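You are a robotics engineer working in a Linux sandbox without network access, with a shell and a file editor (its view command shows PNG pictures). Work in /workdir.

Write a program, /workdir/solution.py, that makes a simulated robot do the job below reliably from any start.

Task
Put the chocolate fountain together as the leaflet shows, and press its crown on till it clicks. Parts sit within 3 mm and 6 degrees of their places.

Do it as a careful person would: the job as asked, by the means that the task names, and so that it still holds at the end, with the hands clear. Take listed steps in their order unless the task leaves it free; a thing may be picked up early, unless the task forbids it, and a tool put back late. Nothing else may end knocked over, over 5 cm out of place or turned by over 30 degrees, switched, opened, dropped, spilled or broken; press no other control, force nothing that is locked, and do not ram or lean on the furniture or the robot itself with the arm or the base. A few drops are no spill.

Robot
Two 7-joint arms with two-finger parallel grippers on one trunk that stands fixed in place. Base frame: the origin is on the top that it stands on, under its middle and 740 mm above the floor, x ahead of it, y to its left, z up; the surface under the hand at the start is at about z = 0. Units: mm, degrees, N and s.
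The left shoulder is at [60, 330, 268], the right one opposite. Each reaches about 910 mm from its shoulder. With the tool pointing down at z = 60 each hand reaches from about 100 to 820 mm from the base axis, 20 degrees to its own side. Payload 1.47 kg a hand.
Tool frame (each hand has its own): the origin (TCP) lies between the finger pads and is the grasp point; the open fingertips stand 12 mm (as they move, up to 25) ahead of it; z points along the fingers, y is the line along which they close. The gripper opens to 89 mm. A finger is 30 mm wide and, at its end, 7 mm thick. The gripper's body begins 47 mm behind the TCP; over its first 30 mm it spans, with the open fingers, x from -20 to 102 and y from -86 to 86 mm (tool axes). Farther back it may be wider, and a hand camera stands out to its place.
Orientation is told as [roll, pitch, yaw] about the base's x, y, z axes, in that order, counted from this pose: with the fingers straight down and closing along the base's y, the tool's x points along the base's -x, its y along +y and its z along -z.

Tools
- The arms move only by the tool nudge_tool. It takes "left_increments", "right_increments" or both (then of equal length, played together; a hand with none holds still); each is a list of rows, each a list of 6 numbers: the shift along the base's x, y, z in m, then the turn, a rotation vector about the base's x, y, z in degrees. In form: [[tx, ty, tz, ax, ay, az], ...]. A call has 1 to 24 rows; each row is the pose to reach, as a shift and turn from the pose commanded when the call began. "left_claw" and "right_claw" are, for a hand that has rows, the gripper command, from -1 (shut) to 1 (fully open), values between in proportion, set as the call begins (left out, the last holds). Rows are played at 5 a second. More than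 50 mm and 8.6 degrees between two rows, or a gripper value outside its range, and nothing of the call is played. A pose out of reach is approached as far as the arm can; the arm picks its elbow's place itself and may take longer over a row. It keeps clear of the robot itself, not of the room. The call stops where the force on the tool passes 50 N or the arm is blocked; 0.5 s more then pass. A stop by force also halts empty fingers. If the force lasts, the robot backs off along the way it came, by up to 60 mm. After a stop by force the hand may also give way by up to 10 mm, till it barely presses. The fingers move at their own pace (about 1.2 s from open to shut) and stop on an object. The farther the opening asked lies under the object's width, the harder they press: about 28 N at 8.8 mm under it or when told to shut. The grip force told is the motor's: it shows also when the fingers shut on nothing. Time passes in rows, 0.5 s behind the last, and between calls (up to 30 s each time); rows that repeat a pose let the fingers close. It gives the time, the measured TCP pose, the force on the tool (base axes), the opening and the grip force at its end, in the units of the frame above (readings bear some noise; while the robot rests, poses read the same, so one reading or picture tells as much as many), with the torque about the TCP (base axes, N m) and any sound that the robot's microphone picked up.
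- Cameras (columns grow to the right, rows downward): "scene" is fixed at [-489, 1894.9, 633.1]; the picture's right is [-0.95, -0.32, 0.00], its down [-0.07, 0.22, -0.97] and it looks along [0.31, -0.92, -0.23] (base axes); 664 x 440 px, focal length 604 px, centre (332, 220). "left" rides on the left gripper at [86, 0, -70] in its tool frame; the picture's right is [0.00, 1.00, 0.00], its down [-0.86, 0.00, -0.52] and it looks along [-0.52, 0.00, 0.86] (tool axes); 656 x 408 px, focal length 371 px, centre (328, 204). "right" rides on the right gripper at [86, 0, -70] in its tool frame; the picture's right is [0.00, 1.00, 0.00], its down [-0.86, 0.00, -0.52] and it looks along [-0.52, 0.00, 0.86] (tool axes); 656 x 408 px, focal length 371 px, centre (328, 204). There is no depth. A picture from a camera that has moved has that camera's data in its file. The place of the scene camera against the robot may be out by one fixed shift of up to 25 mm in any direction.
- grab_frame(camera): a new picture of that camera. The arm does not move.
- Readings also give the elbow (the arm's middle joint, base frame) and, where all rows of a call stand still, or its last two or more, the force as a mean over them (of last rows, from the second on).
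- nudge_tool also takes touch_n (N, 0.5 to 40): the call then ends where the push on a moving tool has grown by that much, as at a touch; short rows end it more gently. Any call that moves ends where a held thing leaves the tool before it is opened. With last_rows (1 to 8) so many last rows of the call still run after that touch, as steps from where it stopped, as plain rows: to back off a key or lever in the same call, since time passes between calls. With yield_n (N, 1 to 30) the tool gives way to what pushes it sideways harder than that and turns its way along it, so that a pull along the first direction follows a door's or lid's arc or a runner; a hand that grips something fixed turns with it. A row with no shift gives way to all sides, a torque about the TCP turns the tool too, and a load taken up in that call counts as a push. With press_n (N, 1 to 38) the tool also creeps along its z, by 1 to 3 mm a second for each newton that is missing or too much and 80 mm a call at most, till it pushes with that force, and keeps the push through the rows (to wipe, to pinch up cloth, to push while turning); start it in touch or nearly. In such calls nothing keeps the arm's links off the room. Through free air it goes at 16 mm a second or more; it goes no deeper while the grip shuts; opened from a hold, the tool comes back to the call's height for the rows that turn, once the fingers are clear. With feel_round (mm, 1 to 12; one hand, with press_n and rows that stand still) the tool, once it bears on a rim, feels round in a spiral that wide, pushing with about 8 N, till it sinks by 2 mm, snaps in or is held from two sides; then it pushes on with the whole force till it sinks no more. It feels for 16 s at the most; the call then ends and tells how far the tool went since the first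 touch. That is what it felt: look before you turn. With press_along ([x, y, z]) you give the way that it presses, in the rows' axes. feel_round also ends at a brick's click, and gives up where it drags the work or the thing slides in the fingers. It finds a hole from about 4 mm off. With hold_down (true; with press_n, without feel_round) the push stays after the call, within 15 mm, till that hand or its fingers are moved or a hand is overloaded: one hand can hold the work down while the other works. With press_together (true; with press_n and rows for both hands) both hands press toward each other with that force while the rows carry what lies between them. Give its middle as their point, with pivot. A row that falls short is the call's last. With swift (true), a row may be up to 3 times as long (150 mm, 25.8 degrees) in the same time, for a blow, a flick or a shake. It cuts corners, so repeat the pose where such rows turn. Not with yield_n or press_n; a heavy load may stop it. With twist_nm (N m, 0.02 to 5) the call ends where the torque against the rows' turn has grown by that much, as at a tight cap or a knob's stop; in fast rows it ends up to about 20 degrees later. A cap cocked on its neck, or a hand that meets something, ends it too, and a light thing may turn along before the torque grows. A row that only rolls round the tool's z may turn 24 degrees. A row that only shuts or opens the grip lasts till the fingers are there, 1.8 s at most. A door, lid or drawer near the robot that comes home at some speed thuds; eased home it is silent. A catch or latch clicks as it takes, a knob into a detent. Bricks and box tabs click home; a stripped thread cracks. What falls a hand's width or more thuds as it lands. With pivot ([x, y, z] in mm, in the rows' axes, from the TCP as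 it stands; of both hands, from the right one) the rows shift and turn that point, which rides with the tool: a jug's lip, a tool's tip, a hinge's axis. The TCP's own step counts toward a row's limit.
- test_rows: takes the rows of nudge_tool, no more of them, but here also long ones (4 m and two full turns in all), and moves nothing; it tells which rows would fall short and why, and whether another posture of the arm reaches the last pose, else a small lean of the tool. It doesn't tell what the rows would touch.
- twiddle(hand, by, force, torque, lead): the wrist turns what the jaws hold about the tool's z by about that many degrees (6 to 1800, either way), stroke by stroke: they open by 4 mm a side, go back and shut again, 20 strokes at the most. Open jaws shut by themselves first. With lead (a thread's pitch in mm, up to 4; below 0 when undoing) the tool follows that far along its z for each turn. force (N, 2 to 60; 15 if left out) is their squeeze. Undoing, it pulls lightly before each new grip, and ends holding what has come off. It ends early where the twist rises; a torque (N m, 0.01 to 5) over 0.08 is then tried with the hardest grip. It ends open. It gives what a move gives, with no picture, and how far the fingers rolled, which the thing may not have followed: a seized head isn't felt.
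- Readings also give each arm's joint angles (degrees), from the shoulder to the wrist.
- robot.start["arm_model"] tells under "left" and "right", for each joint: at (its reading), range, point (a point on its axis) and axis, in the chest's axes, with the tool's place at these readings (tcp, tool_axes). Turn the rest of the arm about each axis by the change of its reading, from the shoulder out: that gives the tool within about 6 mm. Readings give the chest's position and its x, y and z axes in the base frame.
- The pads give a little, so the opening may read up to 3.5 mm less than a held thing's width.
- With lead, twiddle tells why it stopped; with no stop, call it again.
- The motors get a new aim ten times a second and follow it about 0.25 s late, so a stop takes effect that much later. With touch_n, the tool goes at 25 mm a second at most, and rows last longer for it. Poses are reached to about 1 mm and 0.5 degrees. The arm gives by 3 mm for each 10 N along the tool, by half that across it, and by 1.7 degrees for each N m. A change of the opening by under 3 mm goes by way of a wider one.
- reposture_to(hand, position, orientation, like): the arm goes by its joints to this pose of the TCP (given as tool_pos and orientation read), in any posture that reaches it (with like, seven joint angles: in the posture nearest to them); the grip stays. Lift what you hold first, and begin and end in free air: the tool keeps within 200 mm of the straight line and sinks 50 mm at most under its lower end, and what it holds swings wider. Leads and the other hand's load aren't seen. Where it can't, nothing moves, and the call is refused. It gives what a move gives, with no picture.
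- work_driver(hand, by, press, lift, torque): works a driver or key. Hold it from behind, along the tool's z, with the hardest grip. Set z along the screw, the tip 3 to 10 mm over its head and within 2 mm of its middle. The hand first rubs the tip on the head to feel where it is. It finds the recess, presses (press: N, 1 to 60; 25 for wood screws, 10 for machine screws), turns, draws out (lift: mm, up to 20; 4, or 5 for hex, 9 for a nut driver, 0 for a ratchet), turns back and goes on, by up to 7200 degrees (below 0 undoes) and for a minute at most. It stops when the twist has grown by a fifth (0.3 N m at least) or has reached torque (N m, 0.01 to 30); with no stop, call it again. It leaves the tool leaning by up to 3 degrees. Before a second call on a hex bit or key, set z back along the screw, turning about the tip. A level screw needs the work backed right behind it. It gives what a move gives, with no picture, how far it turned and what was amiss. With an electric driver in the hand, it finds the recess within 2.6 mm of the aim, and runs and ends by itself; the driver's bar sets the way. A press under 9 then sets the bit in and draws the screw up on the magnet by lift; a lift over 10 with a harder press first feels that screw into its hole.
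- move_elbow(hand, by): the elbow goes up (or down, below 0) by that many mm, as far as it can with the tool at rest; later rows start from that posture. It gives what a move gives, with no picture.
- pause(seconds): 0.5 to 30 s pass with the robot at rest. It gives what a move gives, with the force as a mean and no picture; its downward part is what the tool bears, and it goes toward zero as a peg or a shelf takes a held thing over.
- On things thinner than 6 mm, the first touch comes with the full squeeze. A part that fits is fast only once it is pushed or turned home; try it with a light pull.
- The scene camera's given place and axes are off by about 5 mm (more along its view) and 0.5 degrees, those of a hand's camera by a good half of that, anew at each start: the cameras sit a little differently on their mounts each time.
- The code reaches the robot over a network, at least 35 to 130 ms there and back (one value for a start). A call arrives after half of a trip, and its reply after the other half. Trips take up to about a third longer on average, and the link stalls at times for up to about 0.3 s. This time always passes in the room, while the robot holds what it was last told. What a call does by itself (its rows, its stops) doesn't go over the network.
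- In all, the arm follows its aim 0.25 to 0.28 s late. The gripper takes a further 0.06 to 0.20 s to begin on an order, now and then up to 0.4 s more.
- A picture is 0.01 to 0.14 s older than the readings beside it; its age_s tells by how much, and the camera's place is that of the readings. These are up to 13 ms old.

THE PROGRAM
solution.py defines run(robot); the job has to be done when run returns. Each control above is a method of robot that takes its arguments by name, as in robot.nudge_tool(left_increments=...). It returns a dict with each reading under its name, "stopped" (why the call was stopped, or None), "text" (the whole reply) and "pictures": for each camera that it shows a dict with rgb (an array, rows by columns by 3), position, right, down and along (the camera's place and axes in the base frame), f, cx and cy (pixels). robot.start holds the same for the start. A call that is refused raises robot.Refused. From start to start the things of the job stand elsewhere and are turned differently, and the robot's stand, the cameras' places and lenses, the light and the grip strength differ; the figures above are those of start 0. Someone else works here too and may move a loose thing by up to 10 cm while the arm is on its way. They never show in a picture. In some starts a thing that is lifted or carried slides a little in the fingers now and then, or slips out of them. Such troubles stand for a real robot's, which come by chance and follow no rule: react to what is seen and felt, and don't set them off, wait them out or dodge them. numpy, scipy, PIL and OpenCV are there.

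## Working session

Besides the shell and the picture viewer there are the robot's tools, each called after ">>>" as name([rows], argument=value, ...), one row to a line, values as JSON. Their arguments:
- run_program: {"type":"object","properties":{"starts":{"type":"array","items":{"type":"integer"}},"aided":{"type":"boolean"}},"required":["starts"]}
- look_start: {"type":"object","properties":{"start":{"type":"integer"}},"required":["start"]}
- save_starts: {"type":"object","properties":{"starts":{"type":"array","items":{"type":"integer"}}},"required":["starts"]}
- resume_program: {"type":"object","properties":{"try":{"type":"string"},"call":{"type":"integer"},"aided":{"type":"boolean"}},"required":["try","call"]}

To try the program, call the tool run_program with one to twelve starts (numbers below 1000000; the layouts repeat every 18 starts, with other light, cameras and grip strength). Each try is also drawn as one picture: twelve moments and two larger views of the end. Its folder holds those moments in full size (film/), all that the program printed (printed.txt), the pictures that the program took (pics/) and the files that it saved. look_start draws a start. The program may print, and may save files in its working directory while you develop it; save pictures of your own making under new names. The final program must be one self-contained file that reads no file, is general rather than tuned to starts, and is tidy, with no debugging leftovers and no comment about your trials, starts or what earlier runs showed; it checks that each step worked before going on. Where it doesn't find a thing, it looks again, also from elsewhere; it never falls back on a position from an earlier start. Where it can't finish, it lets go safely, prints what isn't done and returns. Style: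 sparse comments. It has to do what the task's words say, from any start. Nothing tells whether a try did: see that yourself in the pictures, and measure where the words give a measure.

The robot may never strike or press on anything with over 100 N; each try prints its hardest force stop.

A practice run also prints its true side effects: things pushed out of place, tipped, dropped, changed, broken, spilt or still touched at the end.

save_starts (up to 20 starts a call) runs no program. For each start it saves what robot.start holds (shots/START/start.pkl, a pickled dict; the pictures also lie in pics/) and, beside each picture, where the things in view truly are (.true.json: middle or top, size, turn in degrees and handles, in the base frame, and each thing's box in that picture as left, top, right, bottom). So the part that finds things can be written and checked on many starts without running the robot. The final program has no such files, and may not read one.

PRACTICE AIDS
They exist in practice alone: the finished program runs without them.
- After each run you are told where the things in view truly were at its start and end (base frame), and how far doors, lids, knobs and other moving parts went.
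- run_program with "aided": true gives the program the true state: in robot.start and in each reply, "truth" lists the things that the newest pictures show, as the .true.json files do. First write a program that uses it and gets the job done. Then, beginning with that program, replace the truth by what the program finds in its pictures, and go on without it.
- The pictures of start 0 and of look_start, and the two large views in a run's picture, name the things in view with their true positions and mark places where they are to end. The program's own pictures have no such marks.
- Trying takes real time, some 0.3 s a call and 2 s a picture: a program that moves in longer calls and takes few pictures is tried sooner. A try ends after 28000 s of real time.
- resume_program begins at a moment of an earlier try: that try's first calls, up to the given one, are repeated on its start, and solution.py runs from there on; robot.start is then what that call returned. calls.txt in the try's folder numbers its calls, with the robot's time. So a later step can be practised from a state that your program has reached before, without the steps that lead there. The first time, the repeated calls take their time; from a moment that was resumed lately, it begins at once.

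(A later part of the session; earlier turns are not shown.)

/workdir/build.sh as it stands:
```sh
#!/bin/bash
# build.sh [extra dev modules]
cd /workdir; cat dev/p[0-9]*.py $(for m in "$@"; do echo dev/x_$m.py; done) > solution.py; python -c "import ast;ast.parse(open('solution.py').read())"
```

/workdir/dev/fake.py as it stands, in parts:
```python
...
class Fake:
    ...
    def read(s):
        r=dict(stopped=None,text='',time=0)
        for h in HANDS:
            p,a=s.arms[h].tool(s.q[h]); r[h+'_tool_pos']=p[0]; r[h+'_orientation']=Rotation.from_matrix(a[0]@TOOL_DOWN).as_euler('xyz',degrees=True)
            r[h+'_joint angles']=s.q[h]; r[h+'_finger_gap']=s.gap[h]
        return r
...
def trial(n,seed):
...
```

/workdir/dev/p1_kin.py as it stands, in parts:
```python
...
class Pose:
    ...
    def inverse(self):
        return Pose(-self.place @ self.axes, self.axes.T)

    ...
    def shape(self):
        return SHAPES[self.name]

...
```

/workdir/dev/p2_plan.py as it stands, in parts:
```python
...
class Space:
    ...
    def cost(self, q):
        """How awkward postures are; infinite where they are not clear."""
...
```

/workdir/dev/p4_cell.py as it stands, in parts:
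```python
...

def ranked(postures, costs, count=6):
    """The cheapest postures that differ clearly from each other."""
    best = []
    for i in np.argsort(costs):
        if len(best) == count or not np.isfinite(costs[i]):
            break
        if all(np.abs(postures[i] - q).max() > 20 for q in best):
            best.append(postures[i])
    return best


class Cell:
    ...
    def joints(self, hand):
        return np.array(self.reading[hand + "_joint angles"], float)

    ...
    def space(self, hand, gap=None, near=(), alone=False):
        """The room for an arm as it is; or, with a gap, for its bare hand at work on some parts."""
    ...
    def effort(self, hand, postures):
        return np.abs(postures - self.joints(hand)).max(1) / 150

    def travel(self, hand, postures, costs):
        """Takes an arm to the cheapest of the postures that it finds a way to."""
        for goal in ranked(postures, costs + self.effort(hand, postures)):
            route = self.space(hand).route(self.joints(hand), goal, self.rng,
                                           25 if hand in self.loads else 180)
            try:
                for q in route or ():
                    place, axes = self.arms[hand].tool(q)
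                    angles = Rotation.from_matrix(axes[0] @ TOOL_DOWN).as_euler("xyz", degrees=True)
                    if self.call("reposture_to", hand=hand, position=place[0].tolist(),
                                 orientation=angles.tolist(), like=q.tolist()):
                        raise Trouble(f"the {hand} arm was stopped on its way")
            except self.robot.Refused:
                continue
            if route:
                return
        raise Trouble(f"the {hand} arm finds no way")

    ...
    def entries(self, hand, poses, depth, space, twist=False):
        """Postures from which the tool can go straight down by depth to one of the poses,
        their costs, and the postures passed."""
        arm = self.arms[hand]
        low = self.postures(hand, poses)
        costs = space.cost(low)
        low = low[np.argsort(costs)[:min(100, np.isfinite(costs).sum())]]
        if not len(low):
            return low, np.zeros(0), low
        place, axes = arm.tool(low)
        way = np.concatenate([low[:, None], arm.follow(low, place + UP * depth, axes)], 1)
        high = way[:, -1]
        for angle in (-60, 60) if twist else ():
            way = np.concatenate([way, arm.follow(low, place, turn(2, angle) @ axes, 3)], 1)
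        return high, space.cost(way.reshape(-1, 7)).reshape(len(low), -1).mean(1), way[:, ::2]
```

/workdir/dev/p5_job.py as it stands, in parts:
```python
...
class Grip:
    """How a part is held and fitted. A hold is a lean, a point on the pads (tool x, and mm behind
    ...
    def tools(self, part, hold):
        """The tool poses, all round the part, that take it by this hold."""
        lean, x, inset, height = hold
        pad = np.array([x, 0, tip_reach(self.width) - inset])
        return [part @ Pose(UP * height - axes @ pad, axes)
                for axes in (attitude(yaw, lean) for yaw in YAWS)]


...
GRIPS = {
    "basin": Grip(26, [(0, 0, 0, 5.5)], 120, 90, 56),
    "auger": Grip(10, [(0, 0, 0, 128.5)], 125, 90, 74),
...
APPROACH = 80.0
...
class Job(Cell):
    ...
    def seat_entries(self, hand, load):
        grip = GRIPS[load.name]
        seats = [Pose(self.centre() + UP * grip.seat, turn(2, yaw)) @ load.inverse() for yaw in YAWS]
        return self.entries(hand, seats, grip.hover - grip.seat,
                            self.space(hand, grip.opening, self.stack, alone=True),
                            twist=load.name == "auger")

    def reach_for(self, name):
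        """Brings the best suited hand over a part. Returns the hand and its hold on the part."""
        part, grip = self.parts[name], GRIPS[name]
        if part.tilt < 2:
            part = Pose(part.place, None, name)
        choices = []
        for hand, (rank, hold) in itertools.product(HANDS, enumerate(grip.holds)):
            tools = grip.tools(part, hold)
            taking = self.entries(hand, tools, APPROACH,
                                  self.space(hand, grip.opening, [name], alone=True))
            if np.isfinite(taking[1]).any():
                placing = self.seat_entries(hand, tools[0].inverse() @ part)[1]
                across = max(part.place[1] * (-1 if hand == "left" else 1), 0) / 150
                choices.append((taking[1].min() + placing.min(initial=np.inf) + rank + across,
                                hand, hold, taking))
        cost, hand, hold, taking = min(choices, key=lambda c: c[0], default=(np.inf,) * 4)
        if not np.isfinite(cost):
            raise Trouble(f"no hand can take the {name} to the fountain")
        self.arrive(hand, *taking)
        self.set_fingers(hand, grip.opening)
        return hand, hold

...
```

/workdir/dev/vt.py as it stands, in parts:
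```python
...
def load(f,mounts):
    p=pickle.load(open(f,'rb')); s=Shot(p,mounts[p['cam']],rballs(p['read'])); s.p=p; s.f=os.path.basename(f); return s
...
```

View /workdir/pics/mast.png

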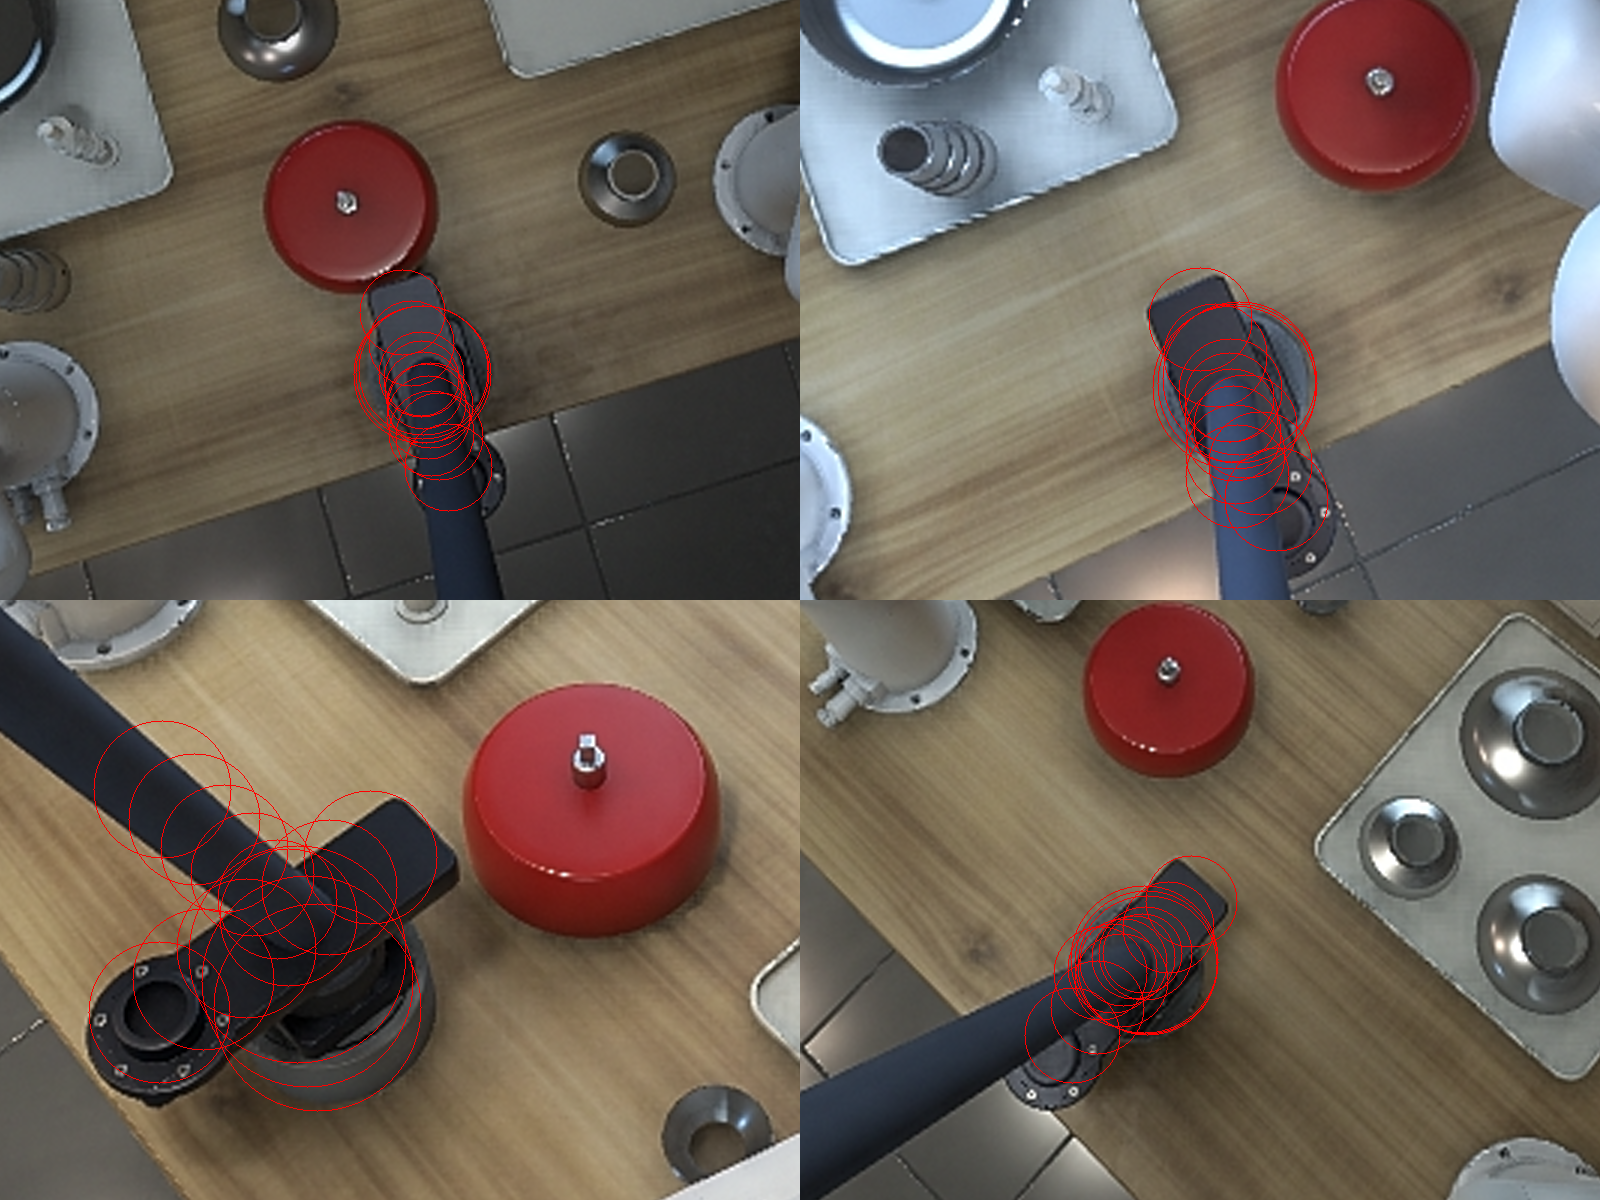

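```bash
cd /workdir; python - <<'E'
p=open('dev/p5_job.py').read()
a=p.index('            taking = self.entries(hand, tools, APPROACH,'); b=p.index('        cost, hand, hold, taking = min(')
p=p[:a]+'''            high, costs, passing = self.entries(hand, tools, APPROACH,
                                                self.space(hand, grip.opening, [name], alone=True))
            if np.isfinite(costs).any():
                over, placing, _ = self.seat_entries(hand, tools[0].inverse() @ part)
                costs = costs + (placing + 0.5 * strain(high[:, None], over)).min(1, initial=np.inf)
                across = max(part.place[1] * (-1 if hand == "left" else 1), 0) / 150
                choices.append((costs.min() + rank + across, hand, hold, (high, costs, passing)))
'''+p[b:]
p=p.replace('''Grip(26, [(0, 0, 0, 5.5)], 120, 90, 56)''','''Grip(26, [(0, 0, 0, 5.5)], 170, 90, 56)''')
open('dev/p5_job.py','w').write(p)
p=open('dev/p4_cell.py').read()
p=p.replace('''def ranked(postures''','''def strain(a, b):
    """How hard the way from one posture to another is; most so if the wrist has to flip."""
    return np.abs(a - b).max(-1) / 150 + 5.0 * (a[..., 5] * b[..., 5] < 0)


def ranked(postures''')
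p=p.replace('''        return np.abs(postures - self.joints(hand)).max(1) / 150
''','''        return strain(postures, self.joints(hand)) * (1.0 if hand in self.loads else 0.5)
''')
p=p.replace('''        for goal in ranked(postures, costs + self.effort(hand, postures)):
            route = self.space(hand).route(self.joints(hand), goal, self.rng,
                                           25 if hand in self.loads else 180)
''','''        goals = ranked(postures, costs + self.effort(hand, postures))
        for tilt, goal in itertools.product((25, 110) if hand in self.loads else (180,), goals):
            route = self.space(hand).route(self.joints(hand), goal, self.rng, tilt)
''')
open('dev/p4_cell.py','w').write(p)
E
(OMP_NUM_THREADS=1 python dev/fake.py "range(0,18,2)" 0 > /tmp/a.txt 2>&1 &  OMP_NUM_THREADS=1 python dev/fake.py "range(1,18,2)" 0 > /tmp/b.txt 2>&1; wait); cat /tmp/a.txt /tmp/b.txt
```

```text
0 0 ok 8s moves 41 via1 via1 0.2 basi:l Pr via1 0.0 via1 0.2 auge:l 0.0 via1 0.4 Pl via2 colu:r 0.0 via2 0.6 larg:r 0.0 via1 0.1 medi:r 0.0 Pl via1 0.3 Pr via1 smal:l 0.0 via1 1.2 via1 crow:r 0.0 Pl via1 via1
2 0 ok 6s moves 32 via2 0.7 basi:l Pr 0.0 via1 0.7 auge:l 0.0 via1 0.6 colu:l 0.0 0.4 Pl larg:r 0.0 Pl via1 0.2 medi:r 0.0 via1 0.3 via1 smal:r 0.0 via1 0.3 crow:r 0.0 via1
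4 0 ok 7s moves 38 via1 0.7 basi:l Pr via1 0.0 via1 0.5 auge:l 0.0 via1 0.4 Pl via1 colu:r 0.0 via1 0.7 larg:r 0.0 via1 0.1 medi:r 0.0 Pl via1 0.3 Pr via1 smal:l 0.0 Pr via1 0.9 Pl crow:r 0.0 Pl via1
6 0 ok 7s moves 34 via1 via1 0.4 Pr basi:l Pr 0.0 0.6 auge:l 0.0 via1 0.5 via1 colu:l 0.0 via1 0.5 Pl larg:r 0.0 via1 0.1 medi:r 0.0 Pl via1 0.8 via1 smal:r 0.0 via1 1.9 via1 crow:r 0.0
8 0 ok 7s moves 37 0.5 via1 basi:l Pr 0.0 via1 0.4 Pl auge:r 0.0 via1 0.5 Pr colu:l 0.0 via1 0.3 Pl larg:r 0.0 Pl via1 0.2 via1 medi:r 0.0 via1 0.4 smal:r 0.0 via1 0.3 Pr via1 via1 crow:l 0.0 via1
10 0 ok 8s moves 37 via1 0.8 basi:l Pr 0.0 via1 0.2 Pl auge:r 0.0 via1 0.6 Pr via1 colu:l 0.0 Pr via1 0.1 Pl larg:r 0.0 Pl via1 0.2 via1 medi:r 0.0 via1 0.9 via1 smal:r 0.0 via1 1.1 crow:r 0.0 via1
  !! limit right [ 13.4  23.7  65.1 139.2 -45.6  78.  173. ]
small tier: the right hand fell short
  !! limit right [ 13.4  23.7  65.1 139.2 -45.6  78.  173. ]
small tier: the right hand fell short
  !! limit right [ 13.4  23.7  65.1 139.2 -45.6  78.  173. ]
small tier: the right hand fell short
  !! limit right [ 13.4  23.7  65.1 139.2 -45.6  78.  173. ]
small tier: the right hand fell short
  !! limit right [ 13.4  23.7  65.1 139.2 -45.6  78.  173. ]
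small tier: the right hand fell short
12 0 FAIL the small tier could not be fitted 10s moves 38 via1 Pr 2.1 via1 basi:l Pr 1.1 via1 0.2 Pl via2 auge:r 0.0 Pl 0.9 Pr colu:l 0.0 via1 0.3 Pl larg:r 0.0 Pl via1 0.4 via1 medi:r 0.0 Pl via1 0.5 0.5 0.5 0.5 0.5
14 0 ok 8s moves 34 via1 0.3 basi:l Pr 0.0 0.5 auge:l 0.0 0.1 Pl via1 colu:r 0.0 via1 0.5 via1 larg:r 0.0 Pl via1 0.1 medi:r 0.0 via1 0.6 via2 smal:r 0.0 via1 1.3 via1 crow:r 0.0 via1
16 0 ok 8s moves 37 via2 0.7 Pr via1 basi:l Pr 0.0 0.9 auge:l 0.0 via1 0.1 Pl colu:r 0.0 via1 0.4 larg:r 0.0 Pl via1 0.2 via1 medi:r 0.0 via1 0.2 via1 smal:r 0.0 Pl via1 1.5 via1 crow:r 0.0 via1
1 0 ok 7s moves 34 via1 via1 0.7 basi:l Pr via2 0.0 0.1 Pl auge:r 0.0 0.2 colu:l 0.0 Pr 0.3 Pl larg:r 0.0 via1 0.2 medi:r 0.0 Pl via1 0.2 via1 smal:r 0.0 via1 1.3 crow:r 0.0 Pl
3 0 ok 7s moves 33 via1 0.5 Pr basi:l Pr 0.0 0.8 via1 auge:l 0.0 via1 2.9 colu:l 0.0 via1 0.3 Pl larg:r 0.0 Pl via1 0.2 medi:r 0.0 via1 0.2 via1 smal:r 0.0 via1 0.2 crow:r 0.0 via1
5 0 ok 6s moves 31 via1 0.3 basi:l Pr via1 0.0 0.3 auge:l 0.0 0.2 colu:l 0.0 via1 0.6 Pl larg:r 0.0 via1 0.1 medi:r 0.0 Pl via1 0.2 via1 smal:r 0.0 via1 0.3 crow:r 0.0 via1
7 0 ok 7s moves 35 0.2 Pr basi:l Pr via1 0.0 Pr via1 via1 0.1 auge:l 0.0 Pr 0.6 colu:l 0.0 Pr 0.3 Pl via1 larg:r 0.0 via1 0.4 medi:r 0.0 via1 0.3 via1 smal:r 0.0 via1 0.7 crow:r 0.0 via1
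9 0 ok 12s moves 39 4.2 via1 basi:l Pr 1.1 via2 0.3 Pl via2 auge:r 0.0 Pl 0.3 Pr colu:l 0.2 via1 0.2 larg:l 0.0 via1 0.3 Pl medi:r 0.0 via1 0.3 via1 smal:r 0.0 Pl via1 0.5 via1 crow:r 0.0 via2
11 0 ok 8s moves 42 via1 via1 0.5 Pl via1 basi:r Pl via2 0.1 via1 1.2 Pr via1 auge:l 0.0 0.3 colu:l 0.0 Pr via1 0.7 Pl larg:r 0.0 Pl via1 0.7 via1 medi:r 0.0 via1 0.8 via1 smal:r 0.0 via1 0.9 Pr via1 crow:l 0.0 via1
13 0 ok 9s moves 37 via1 0.8 basi:l Pr 0.3 via1 0.8 auge:l 0.0 0.4 Pl via2 colu:r 0.0 via2 0.9 larg:r 0.0 Pl via2 0.2 Pr medi:l 0.0 via1 1.6 Pl smal:r 0.0 Pl via1 1.7 crow:r 0.0 via1
15 0 ok 7s moves 35 0.7 basi:l Pr 0.0 0.3 Pl auge:r 0.0 0.4 colu:l 0.0 Pr via1 0.2 Pl larg:r 0.0 Pl via1 0.2 via1 medi:r 0.0 via1 0.3 Pr via2 smal:l 0.0 via1 1.2 crow:r 0.0 Pl via1
17 0 ok 6s moves 30 0.3 basi:l Pr via1 0.0 0.4 auge:l 0.0 via1 0.2 colu:l 0.0 0.9 Pl larg:r 0.0 via1 0.2 medi:r 0.0 Pl via1 0.4 via1 smal:r 0.0 via1 0.3 crow:r 0.0 via1
```

```bash
cd /workdir; cat > dev/d3.py <<'E'
import sys
exec(open('/workdir/dev/fake.py').read().split("if __name__")[0])
_n=Fake.nudge_tool
def n(s,**k):
    q=s.q['right'].copy(); r=_n(s,**k)
    if 'right_increments' in k: print(q,np.array(k['right_increments'][-1])*[1000,1000,1000,1,1,1],s.q['right'])
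    return r
Fake.nudge_tool=n
trial(12,0)
E
python dev/d3.py | grep -B4 -A2 limit | head -20; python -c "
import pickle;d=pickle.load(open('/workdir/shots/12/start.pkl','rb'));print(d['arm_model']['right']['range'])"
```

```text
[ 98.8  29.  -10.2  92.2 -24.1  90.3 140.2] [0. 0. 0. 0. 0. 0.] [ 98.8  29.  -10.2  92.2 -24.1  90.3 140.2]
[ 98.8  29.  -10.2  92.2 -24.1  90.3 140.2] [  0.    0.  111.9   0.    0.    0. ] [ 99.7  24.6 -10.9  80.9 -25.4 104.6 133.7]
[  1.3  -9.7  76.8 140.  -19.5  74.7 145.9] [0. 0. 0. 0. 0. 0.] [  1.3  -9.7  76.8 140.  -19.5  74.7 145.9]
[  1.3  -9.7  76.8 140.  -19.5  74.7 145.9] [  0.  -0. -40.  -0.   0.  -0.] [  4.7  13.8  74.8 139.6 -37.6  78.7 165.1]
  !! limit right [ 13.4  23.7  65.1 139.2 -45.6  78.  173. ]
[  4.7  13.8  74.8 139.6 -37.6  78.7 165.1] [ -0.  -0. -40.   0.   0.   0.] [  4.7  13.8  74.8 139.6 -37.6  78.7 165.1]
small tier: the right hand fell short
[  1.3  -9.7  76.8 140.  -19.5  74.7 145.9] [0. 0. 0. 0. 0. 0.] [  1.3  -9.7  76.8 140.  -19.5  74.7 145.9]
[  1.3  -9.7  76.8 140.  -19.5  74.7 145.9] [  0.  -0. -40.  -0.   0.  -0.] [  4.7  13.8  74.8 139.6 -37.6  78.7 165.1]
  !! limit right [ 13.4  23.7  65.1 139.2 -45.6  78.  173. ]
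[  4.7  13.8  74.8 139.6 -37.6  78.7 165.1] [ -0.  -0. -40.   0.   0.   0.] [  4.7  13.8  74.8 139.6 -37.6  78.7 165.1]
small tier: the right hand fell short
[  1.3  -9.7  76.8 140.  -19.5  74.7 145.9] [0. 0. 0. 0. 0. 0.] [  1.3  -9.7  76.8 140.  -19.5  74.7 145.9]
[  1.3  -9.7  76.8 140.  -19.5  74.7 145.9] [  0.  -0. -40.  -0.   0.  -0.] [  4.7  13.8  74.8 139.6 -37.6  78.7 165.1]
  !! limit right [ 13.4  23.7  65.1 139.2 -45.6  78.  173. ]
[  4.7  13.8  74.8 139.6 -37.6  78.7 165.1] [ -0.  -0. -40.   0.   0.   0.] [  4.7  13.8  74.8 139.6 -37.6  78.7 165.1]
small tier: the right hand fell short
[  1.3  -9.7  76.8 140.  -19.5  74.7 145.9] [0. 0. 0. 0. 0. 0.] [  1.3  -9.7  76.8 140.  -19.5  74.7 145.9]
[  1.3  -9.7  76.8 140.  -19.5  74.7 145.9] [  0.  -0. -40.  -0.   0.  -0.] [  4.7  13.8  74.8 139.6 -37.6  78.7 165.1]
  !! limit right [ 13.4  23.7  65.1 139.2 -45.6  78.  173. ]
[[-175.0, 175.0], [-116.0, 118.0], [-175.0, 175.0], [-3.0, 181.0], [-175.0, 175.0], [-95.0, 178.0], [-175.0, 175.0]]
```

```bash
cd /workdir; python - <<'E'
p=open('dev/p4_cell.py').read()
p=p.replace('''        high = way[:, -1]
''','''        high = way[:, -1]
        # Joints that turn fast for the tool's way mark a posture that is close to singular.
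        haste = np.abs(np.diff(way, axis=1)).max((1, 2)) * (way.shape[1] - 1) / depth
''')
p=p.replace('''        return high, space.cost(way.reshape(-1, 7)).reshape(len(low), -1).mean(1), way[:, ::2]''','''        costs = space.cost(way.reshape(-1, 7)).reshape(len(low), -1).mean(1)
        return high, costs + (np.maximum(haste - 0.2, 0) / 0.15) ** 2, way[:, ::2]''')
open('dev/p4_cell.py','w').write(p)
E
(OMP_NUM_THREADS=1 python dev/fake.py "range(0,18,2)" 0 > /tmp/a.txt 2>&1 &  OMP_NUM_THREADS=1 python dev/fake.py "range(1,18,2)" 0 > /tmp/b.txt 2>&1; wait); cat /tmp/a.txt /tmp/b.txt | cut -c1-260; ./build.sh aid log
```

```text
0 0 ok 8s moves 37 via1 via1 0.2 Pr basi:l Pr 0.0 0.2 auge:l 0.0 0.4 Pl via1 colu:r 0.0 via1 1.0 via1 larg:r 0.0 Pl via1 0.3 medi:r 0.0 via1 0.3 Pr via1 smal:l 0.0 via1 1.6 Pl crow:r 0.0 Pl via1
2 0 ok 7s moves 35 via2 1.4 basi:l Pr 0.0 via1 0.7 auge:l 0.0 via1 0.6 colu:l 0.0 Pr 0.5 Pl larg:r 0.0 Pl via1 0.2 medi:r 0.0 Pl via1 0.3 via1 smal:r 0.0 via1 0.4 via1 crow:r 0.0 via1
4 0 ok 7s moves 35 via1 1.5 basi:l Pr 0.0 0.5 auge:l 0.0 0.4 Pl via1 colu:r 0.0 via1 1.0 larg:r 0.0 via1 0.3 medi:r 0.0 Pl via1 0.3 Pr via1 smal:l 0.0 Pr via1 0.9 Pl crow:r 0.0 Pl via1
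6 0 ok 8s moves 41 via1 via1 0.2 basi:r Pl via1 0.0 0.6 Pr auge:l 0.0 Pr via1 0.5 via1 colu:l 0.0 Pr via1 1.0 Pl larg:r 0.0 via1 0.2 medi:r 0.0 Pl via1 via1 0.2 Pr via1 via1 smal:l 0.0 via1 3.1 crow:r 0.0 Pl via1
8 0 ok 8s moves 39 1.4 via1 basi:l Pr 0.0 via2 0.8 Pl via1 auge:r 0.0 via1 0.5 Pr colu:l 0.0 via1 0.4 Pl larg:r 0.0 Pl via1 0.2 via1 medi:r 0.0 via1 0.4 smal:r 0.0 via1 0.3 Pr via1 via1 crow:l 0.0 via1
10 0 ok 7s moves 39 via1 1.4 basi:l Pr 0.0 via1 0.2 Pl auge:r 0.0 via1 0.6 Pr via1 colu:l 0.0 Pr via1 0.1 Pl larg:r 0.0 Pl via1 0.4 via1 medi:r 0.0 via1 0.9 via1 smal:r 0.0 via1 1.3 via2 crow:r 0.0 via1
12 0 ok 9s moves 42 via1 Pr 2.3 via1 basi:l Pr 1.1 via1 0.2 Pl via2 auge:r 0.0 Pl 0.9 Pr colu:l 0.0 via1 0.3 Pl larg:r 0.0 Pl via1 0.5 via1 medi:r 0.0 Pl via1 0.5 smal:r 0.0 Pl via1 0.4 Pr via1 crow:l 0.0 via1
14 0 ok 8s moves 40 via1 1.2 via1 basi:l Pr 0.0 0.5 via1 auge:l 0.0 via1 0.1 Pl via1 colu:r 0.0 via1 0.8 via1 larg:r 0.0 Pl via1 0.2 medi:r 0.0 via1 0.3 Pr via2 smal:l 0.0 via1 1.5 Pl via1 crow:r 0.0 Pl via1
16 0 ok 7s moves 35 via2 1.6 basi:l Pr via1 0.0 0.9 auge:l 0.0 via1 0.1 Pl colu:r 0.0 via1 0.5 larg:r 0.0 Pl via1 0.3 medi:r 0.0 Pl via1 0.2 via1 smal:r 0.0 via1 2.0 via1 crow:r 0.0 via1
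1 0 ok 7s moves 33 via1 via1 1.4 basi:l Pr 0.0 0.2 Pl auge:r 0.0 0.2 colu:l 0.0 Pr 0.5 Pl larg:r 0.0 Pl via1 0.3 medi:r 0.0 Pl via1 0.5 via1 smal:r 0.0 via1 2.0 crow:r 0.0 via1
3 0 ok 7s moves 32 via1 1.3 Pr basi:l Pr 0.0 0.8 auge:l 0.0 2.9 colu:l 0.0 via1 0.6 Pl larg:r 0.0 Pl via1 0.2 medi:r 0.0 Pl via1 0.5 via1 smal:r 0.0 via1 0.4 crow:r 0.0 via1
5 0 ok 7s moves 37 via1 0.7 via1 basi:r Pl via1 0.3 0.3 Pr auge:l 0.0 Pr via1 0.2 colu:l 0.0 via1 0.9 larg:r 0.0 Pl via1 0.3 via1 medi:r 0.0 Pl via1 0.4 via1 smal:r 0.0 via1 0.4 via1 crow:r 0.0 via1
7 0 ok 7s moves 35 0.2 Pr basi:l Pr via1 0.0 Pr via1 via1 0.1 auge:l 0.0 Pr 0.7 colu:l 0.0 Pr 0.3 Pl via1 larg:r 0.0 via1 0.5 medi:r 0.0 via1 0.5 via1 smal:r 0.0 via1 0.9 crow:r 0.0 via1
9 0 ok 11s moves 38 5.8 via2 basi:l Pr 1.1 via2 0.5 Pl via1 auge:r 0.0 Pl 0.3 Pr colu:l 0.2 via1 0.2 larg:l 0.0 via1 0.4 Pl medi:r 0.0 Pl 0.4 smal:r 0.0 Pl via1 0.3 Pr via1 crow:l 0.0 via1
11 0 ok 8s moves 44 via1 via1 0.5 Pl via1 basi:r Pl via2 0.1 via1 1.2 Pr via1 auge:l 0.0 0.3 colu:l 0.0 Pr via1 0.7 Pl via1 larg:r 0.0 Pl via1 0.8 via1 medi:r 0.0 via1 0.9 via1 smal:r 0.0 via1 0.9 Pr via1 crow:l 0.0 Pr via1
13 0 ok 10s moves 42 via1 1.0 basi:l Pr 0.4 via1 0.8 auge:l 0.0 0.4 Pl via2 colu:r 0.0 via2 1.1 larg:r 0.0 Pl via2 0.2 Pr medi:l 0.0 Pr via1 0.3 Pr via2 via1 smal:l 0.0 Pr via1 2.4 Pl crow:r 0.0 via1
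15 0 ok 7s moves 35 1.6 basi:l Pr 0.0 0.8 Pl auge:r 0.0 0.4 colu:l 0.0 Pr via1 0.3 Pl larg:r 0.0 Pl via1 0.2 via1 medi:r 0.0 via1 0.2 smal:r 0.0 via1 0.3 Pr via2 via1 crow:l 0.0 via1
17 0 ok 7s moves 36 1.6 via1 basi:l Pr via1 0.0 0.4 auge:l 0.0 via1 0.2 colu:l 0.0 Pr via1 via1 0.9 larg:r 0.0 Pl via1 0.2 via1 medi:r 0.0 Pl via1 via1 0.4 via1 smal:r 0.0 via1 0.4 crow:r 0.0 via1
```

>>> run_program(starts=[2], aided=true)

```text
start 2: the program ran to its end; ended at 396 s after 268 calls; force stops 0; side effects: none; picture: runs/011_start2/film.png
truly, at the start (base frame, mm): fountain base middle [237.0, 11.0, 45.0], turned 8.0 degrees; fountain basin middle [354.0, 283.0, 23.0], turned 100.0 degrees; auger middle [237.0, 182.0, 81.0], turned 100.0 degrees; fountain column middle [178.0, 408.0, 73.0], turned 45.0 degrees; large tier middle [403.0, -220.0, 23.0], turned 90.0 degrees; medium tier middle [277.0, -317.0, 23.0], turned 90.0 degrees; small tier middle [265.0, -195.0, 23.0], turned 90.0 degrees; fountain crown middle [379.0, -345.0, 18.0], turned 49.0 degrees; fountain leaflet middle [611.0, 40.0, 133.0], turned -88.0 degrees; tier tray middle [345.0, -265.0, 6.0], turned -90.0 degrees; basin tray middle [316.0, 271.0, 12.0], turned -80.0 degrees; orange t-shirt middle [618.0, -403.0, 36.0]
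truly, at the end (base frame, mm): fountain base middle [237.0, 11.0, 45.0], turned 8.0 degrees; fountain basin middle [238.0, 11.0, 75.0], turned 100.0 degrees; auger middle [238.0, 11.0, 147.0], turned 102.0 degrees; fountain column middle [238.0, 11.0, 133.0], turned -91.0 degrees; large tier middle [238.0, 12.0, 109.0], turned 105.0 degrees; medium tier middle [239.0, 11.0, 141.0], turned -180.0 degrees; small tier middle [237.0, 12.0, 171.0], turned 135.0 degrees; fountain crown middle [238.0, 11.0, 210.0], turned 93.0 degrees; basin tray middle [315.0, 272.0, 12.0], turned -80.0 degrees; tier tray middle [345.0, -265.0, 6.0], turned -90.0 degrees; fountain leaflet middle [611.0, 40.0, 133.0], turned -88.0 degrees
86 crown[378.3, -343.7, 2.3]t0.6 share 0.76 n 133 err [-0.6  1.2 -1.7] tilt 0 yaw 49.0
      ~spot #87 crown[378.2, -343.7, 2.4]t0.7 share 0.76 n 133 err [-0.6  1.2 -1.6] tilt 0 yaw 49.0
    [370] learn(right,crown,.)
      mount [1.04, -1.73, -3.02, -0.18, 0.0, 0.23]
    nud r [380.2, -339.9, 43.8] [-0.6, 44.2, 74.6] F [-0.4, 1.0, 0.3] gap 79.8     
    ~spot #88 crown[378.4, -343.8, 3.4]t0.8 share 0.73 n 158 err [-0.4  1.2 -0.6] tilt 0 yaw 49.0
    nud r [380.0, -339.8, 43.9] [-0.6, 44.2, 74.6] F [-0.2, 0.2, -0.4] gap 53.5     
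    ~check_load #89 crown[377.9, -343.7, 3.2]t0.5 share 0.71 n 148 err [-1.   1.2 -0.8] tilt 0 yaw 49.0
    ~check_load #89 crown[378.0, -343.9, 4.0]t0.4 share 0.69 n 146 err [-0.9  1.1  0. ] tilt 0 yaw 49.0
    nud r [380.0, -339.6, 123.4] [-0.5, 44.2, 74.6] F [-0.3, -0.2, -1.4] gap 53.5  foot [ 377.9 -343.5   82.7]   
  [378] bring(right)
    rep r [436.2, -101.4, 374.1] [-30.9, 35.2, 71.5] F [-0.9, -0.1, -0.4] gap 53.5 [-50, -36, 81, 102, -10, 86, 128] foot [ 452.2 -102.1  336.4]   
    rep r [235.8, 17.1, 295.5] [-0.9, 44.5, 119.2] F [0.3, 0.4, -0.2] gap 53.5 [-32, -27, 99, 103, -10, 98, 123] foot [237.3  12.8 254.8]   
  [382] insert(right)
    [382] aim(right)
      ~check_load #90 crown[236.9, 12.9, 254.5]t0.8 share 0.53 n 148 err [-1.9 -0.2 -1.5] tilt 0 yaw 94.0
      ~check_load #90 crown[235.9, 15.1, 253.1]t5.6 share 0.53 n 147 err [-2.4  0.9 -3. ] tilt 0 yaw 94.0
      ~aim #90 column[235.9, 13.0, 60.0]t0.2 share 0.65 n 43 err [-1.9  1.8 -0. ] tilt 0 yaw -91.0
      nud r [232.7, 18.7, 287.6] [-1.4, 50.4, 119.1] F [0.1, -0.7, -0.5] gap 53.5  foot [235.1  13.  245.6]   
      ~check_load #91 crown[234.9, 12.4, 247.8]t0.5 share 0.57 n 148 err [-2.   0.4 -1.2] tilt 6 yaw 94.0
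      ~aim #91 column[236.2, 12.7, 60.0]t0.2 share 0.64 n 66 err [-1.6  1.5 -0. ] tilt 0 yaw -91.0
    nud r [233.8, 18.7, 253.8] [-2.2, 50.4, 118.5] F [0.3, -0.4, -1.5] gap 53.5  foot [236.3  12.6 214. ]   
    nud r [233.6, 19.4, 236.5] [-2.1, 50.4, 118.5] F [-0.5, -1.2, 0.6] gap 53.5  foot [236.1  13.2 196.7]  stopped in row 11 (right hand): TOUCH 
  nud r [234.7, 19.2, 234.9] [-1.9, 50.6, 118.6] F [-1.1, -2.8, 9.8] gap 53.5  foot [237.2  12.9 195.1]   heard: snap
  [391] release(right)
    nud r [234.6, 19.2, 234.9] [-1.9, 50.6, 118.6] F [0.9, -0.1, -0.3] gap 80.1     
    nud r [233.6, 19.4, 279.5] [-2.0, 50.4, 118.6] F [-0.5, 0.7, -0.4] gap 80.1     
  ~spot #92 crown[236.6, 12.3, 194.2]t0.3 share 0.63 n 129 err [-1.3  1.4 -1.8] tilt 0 yaw 93.0
```

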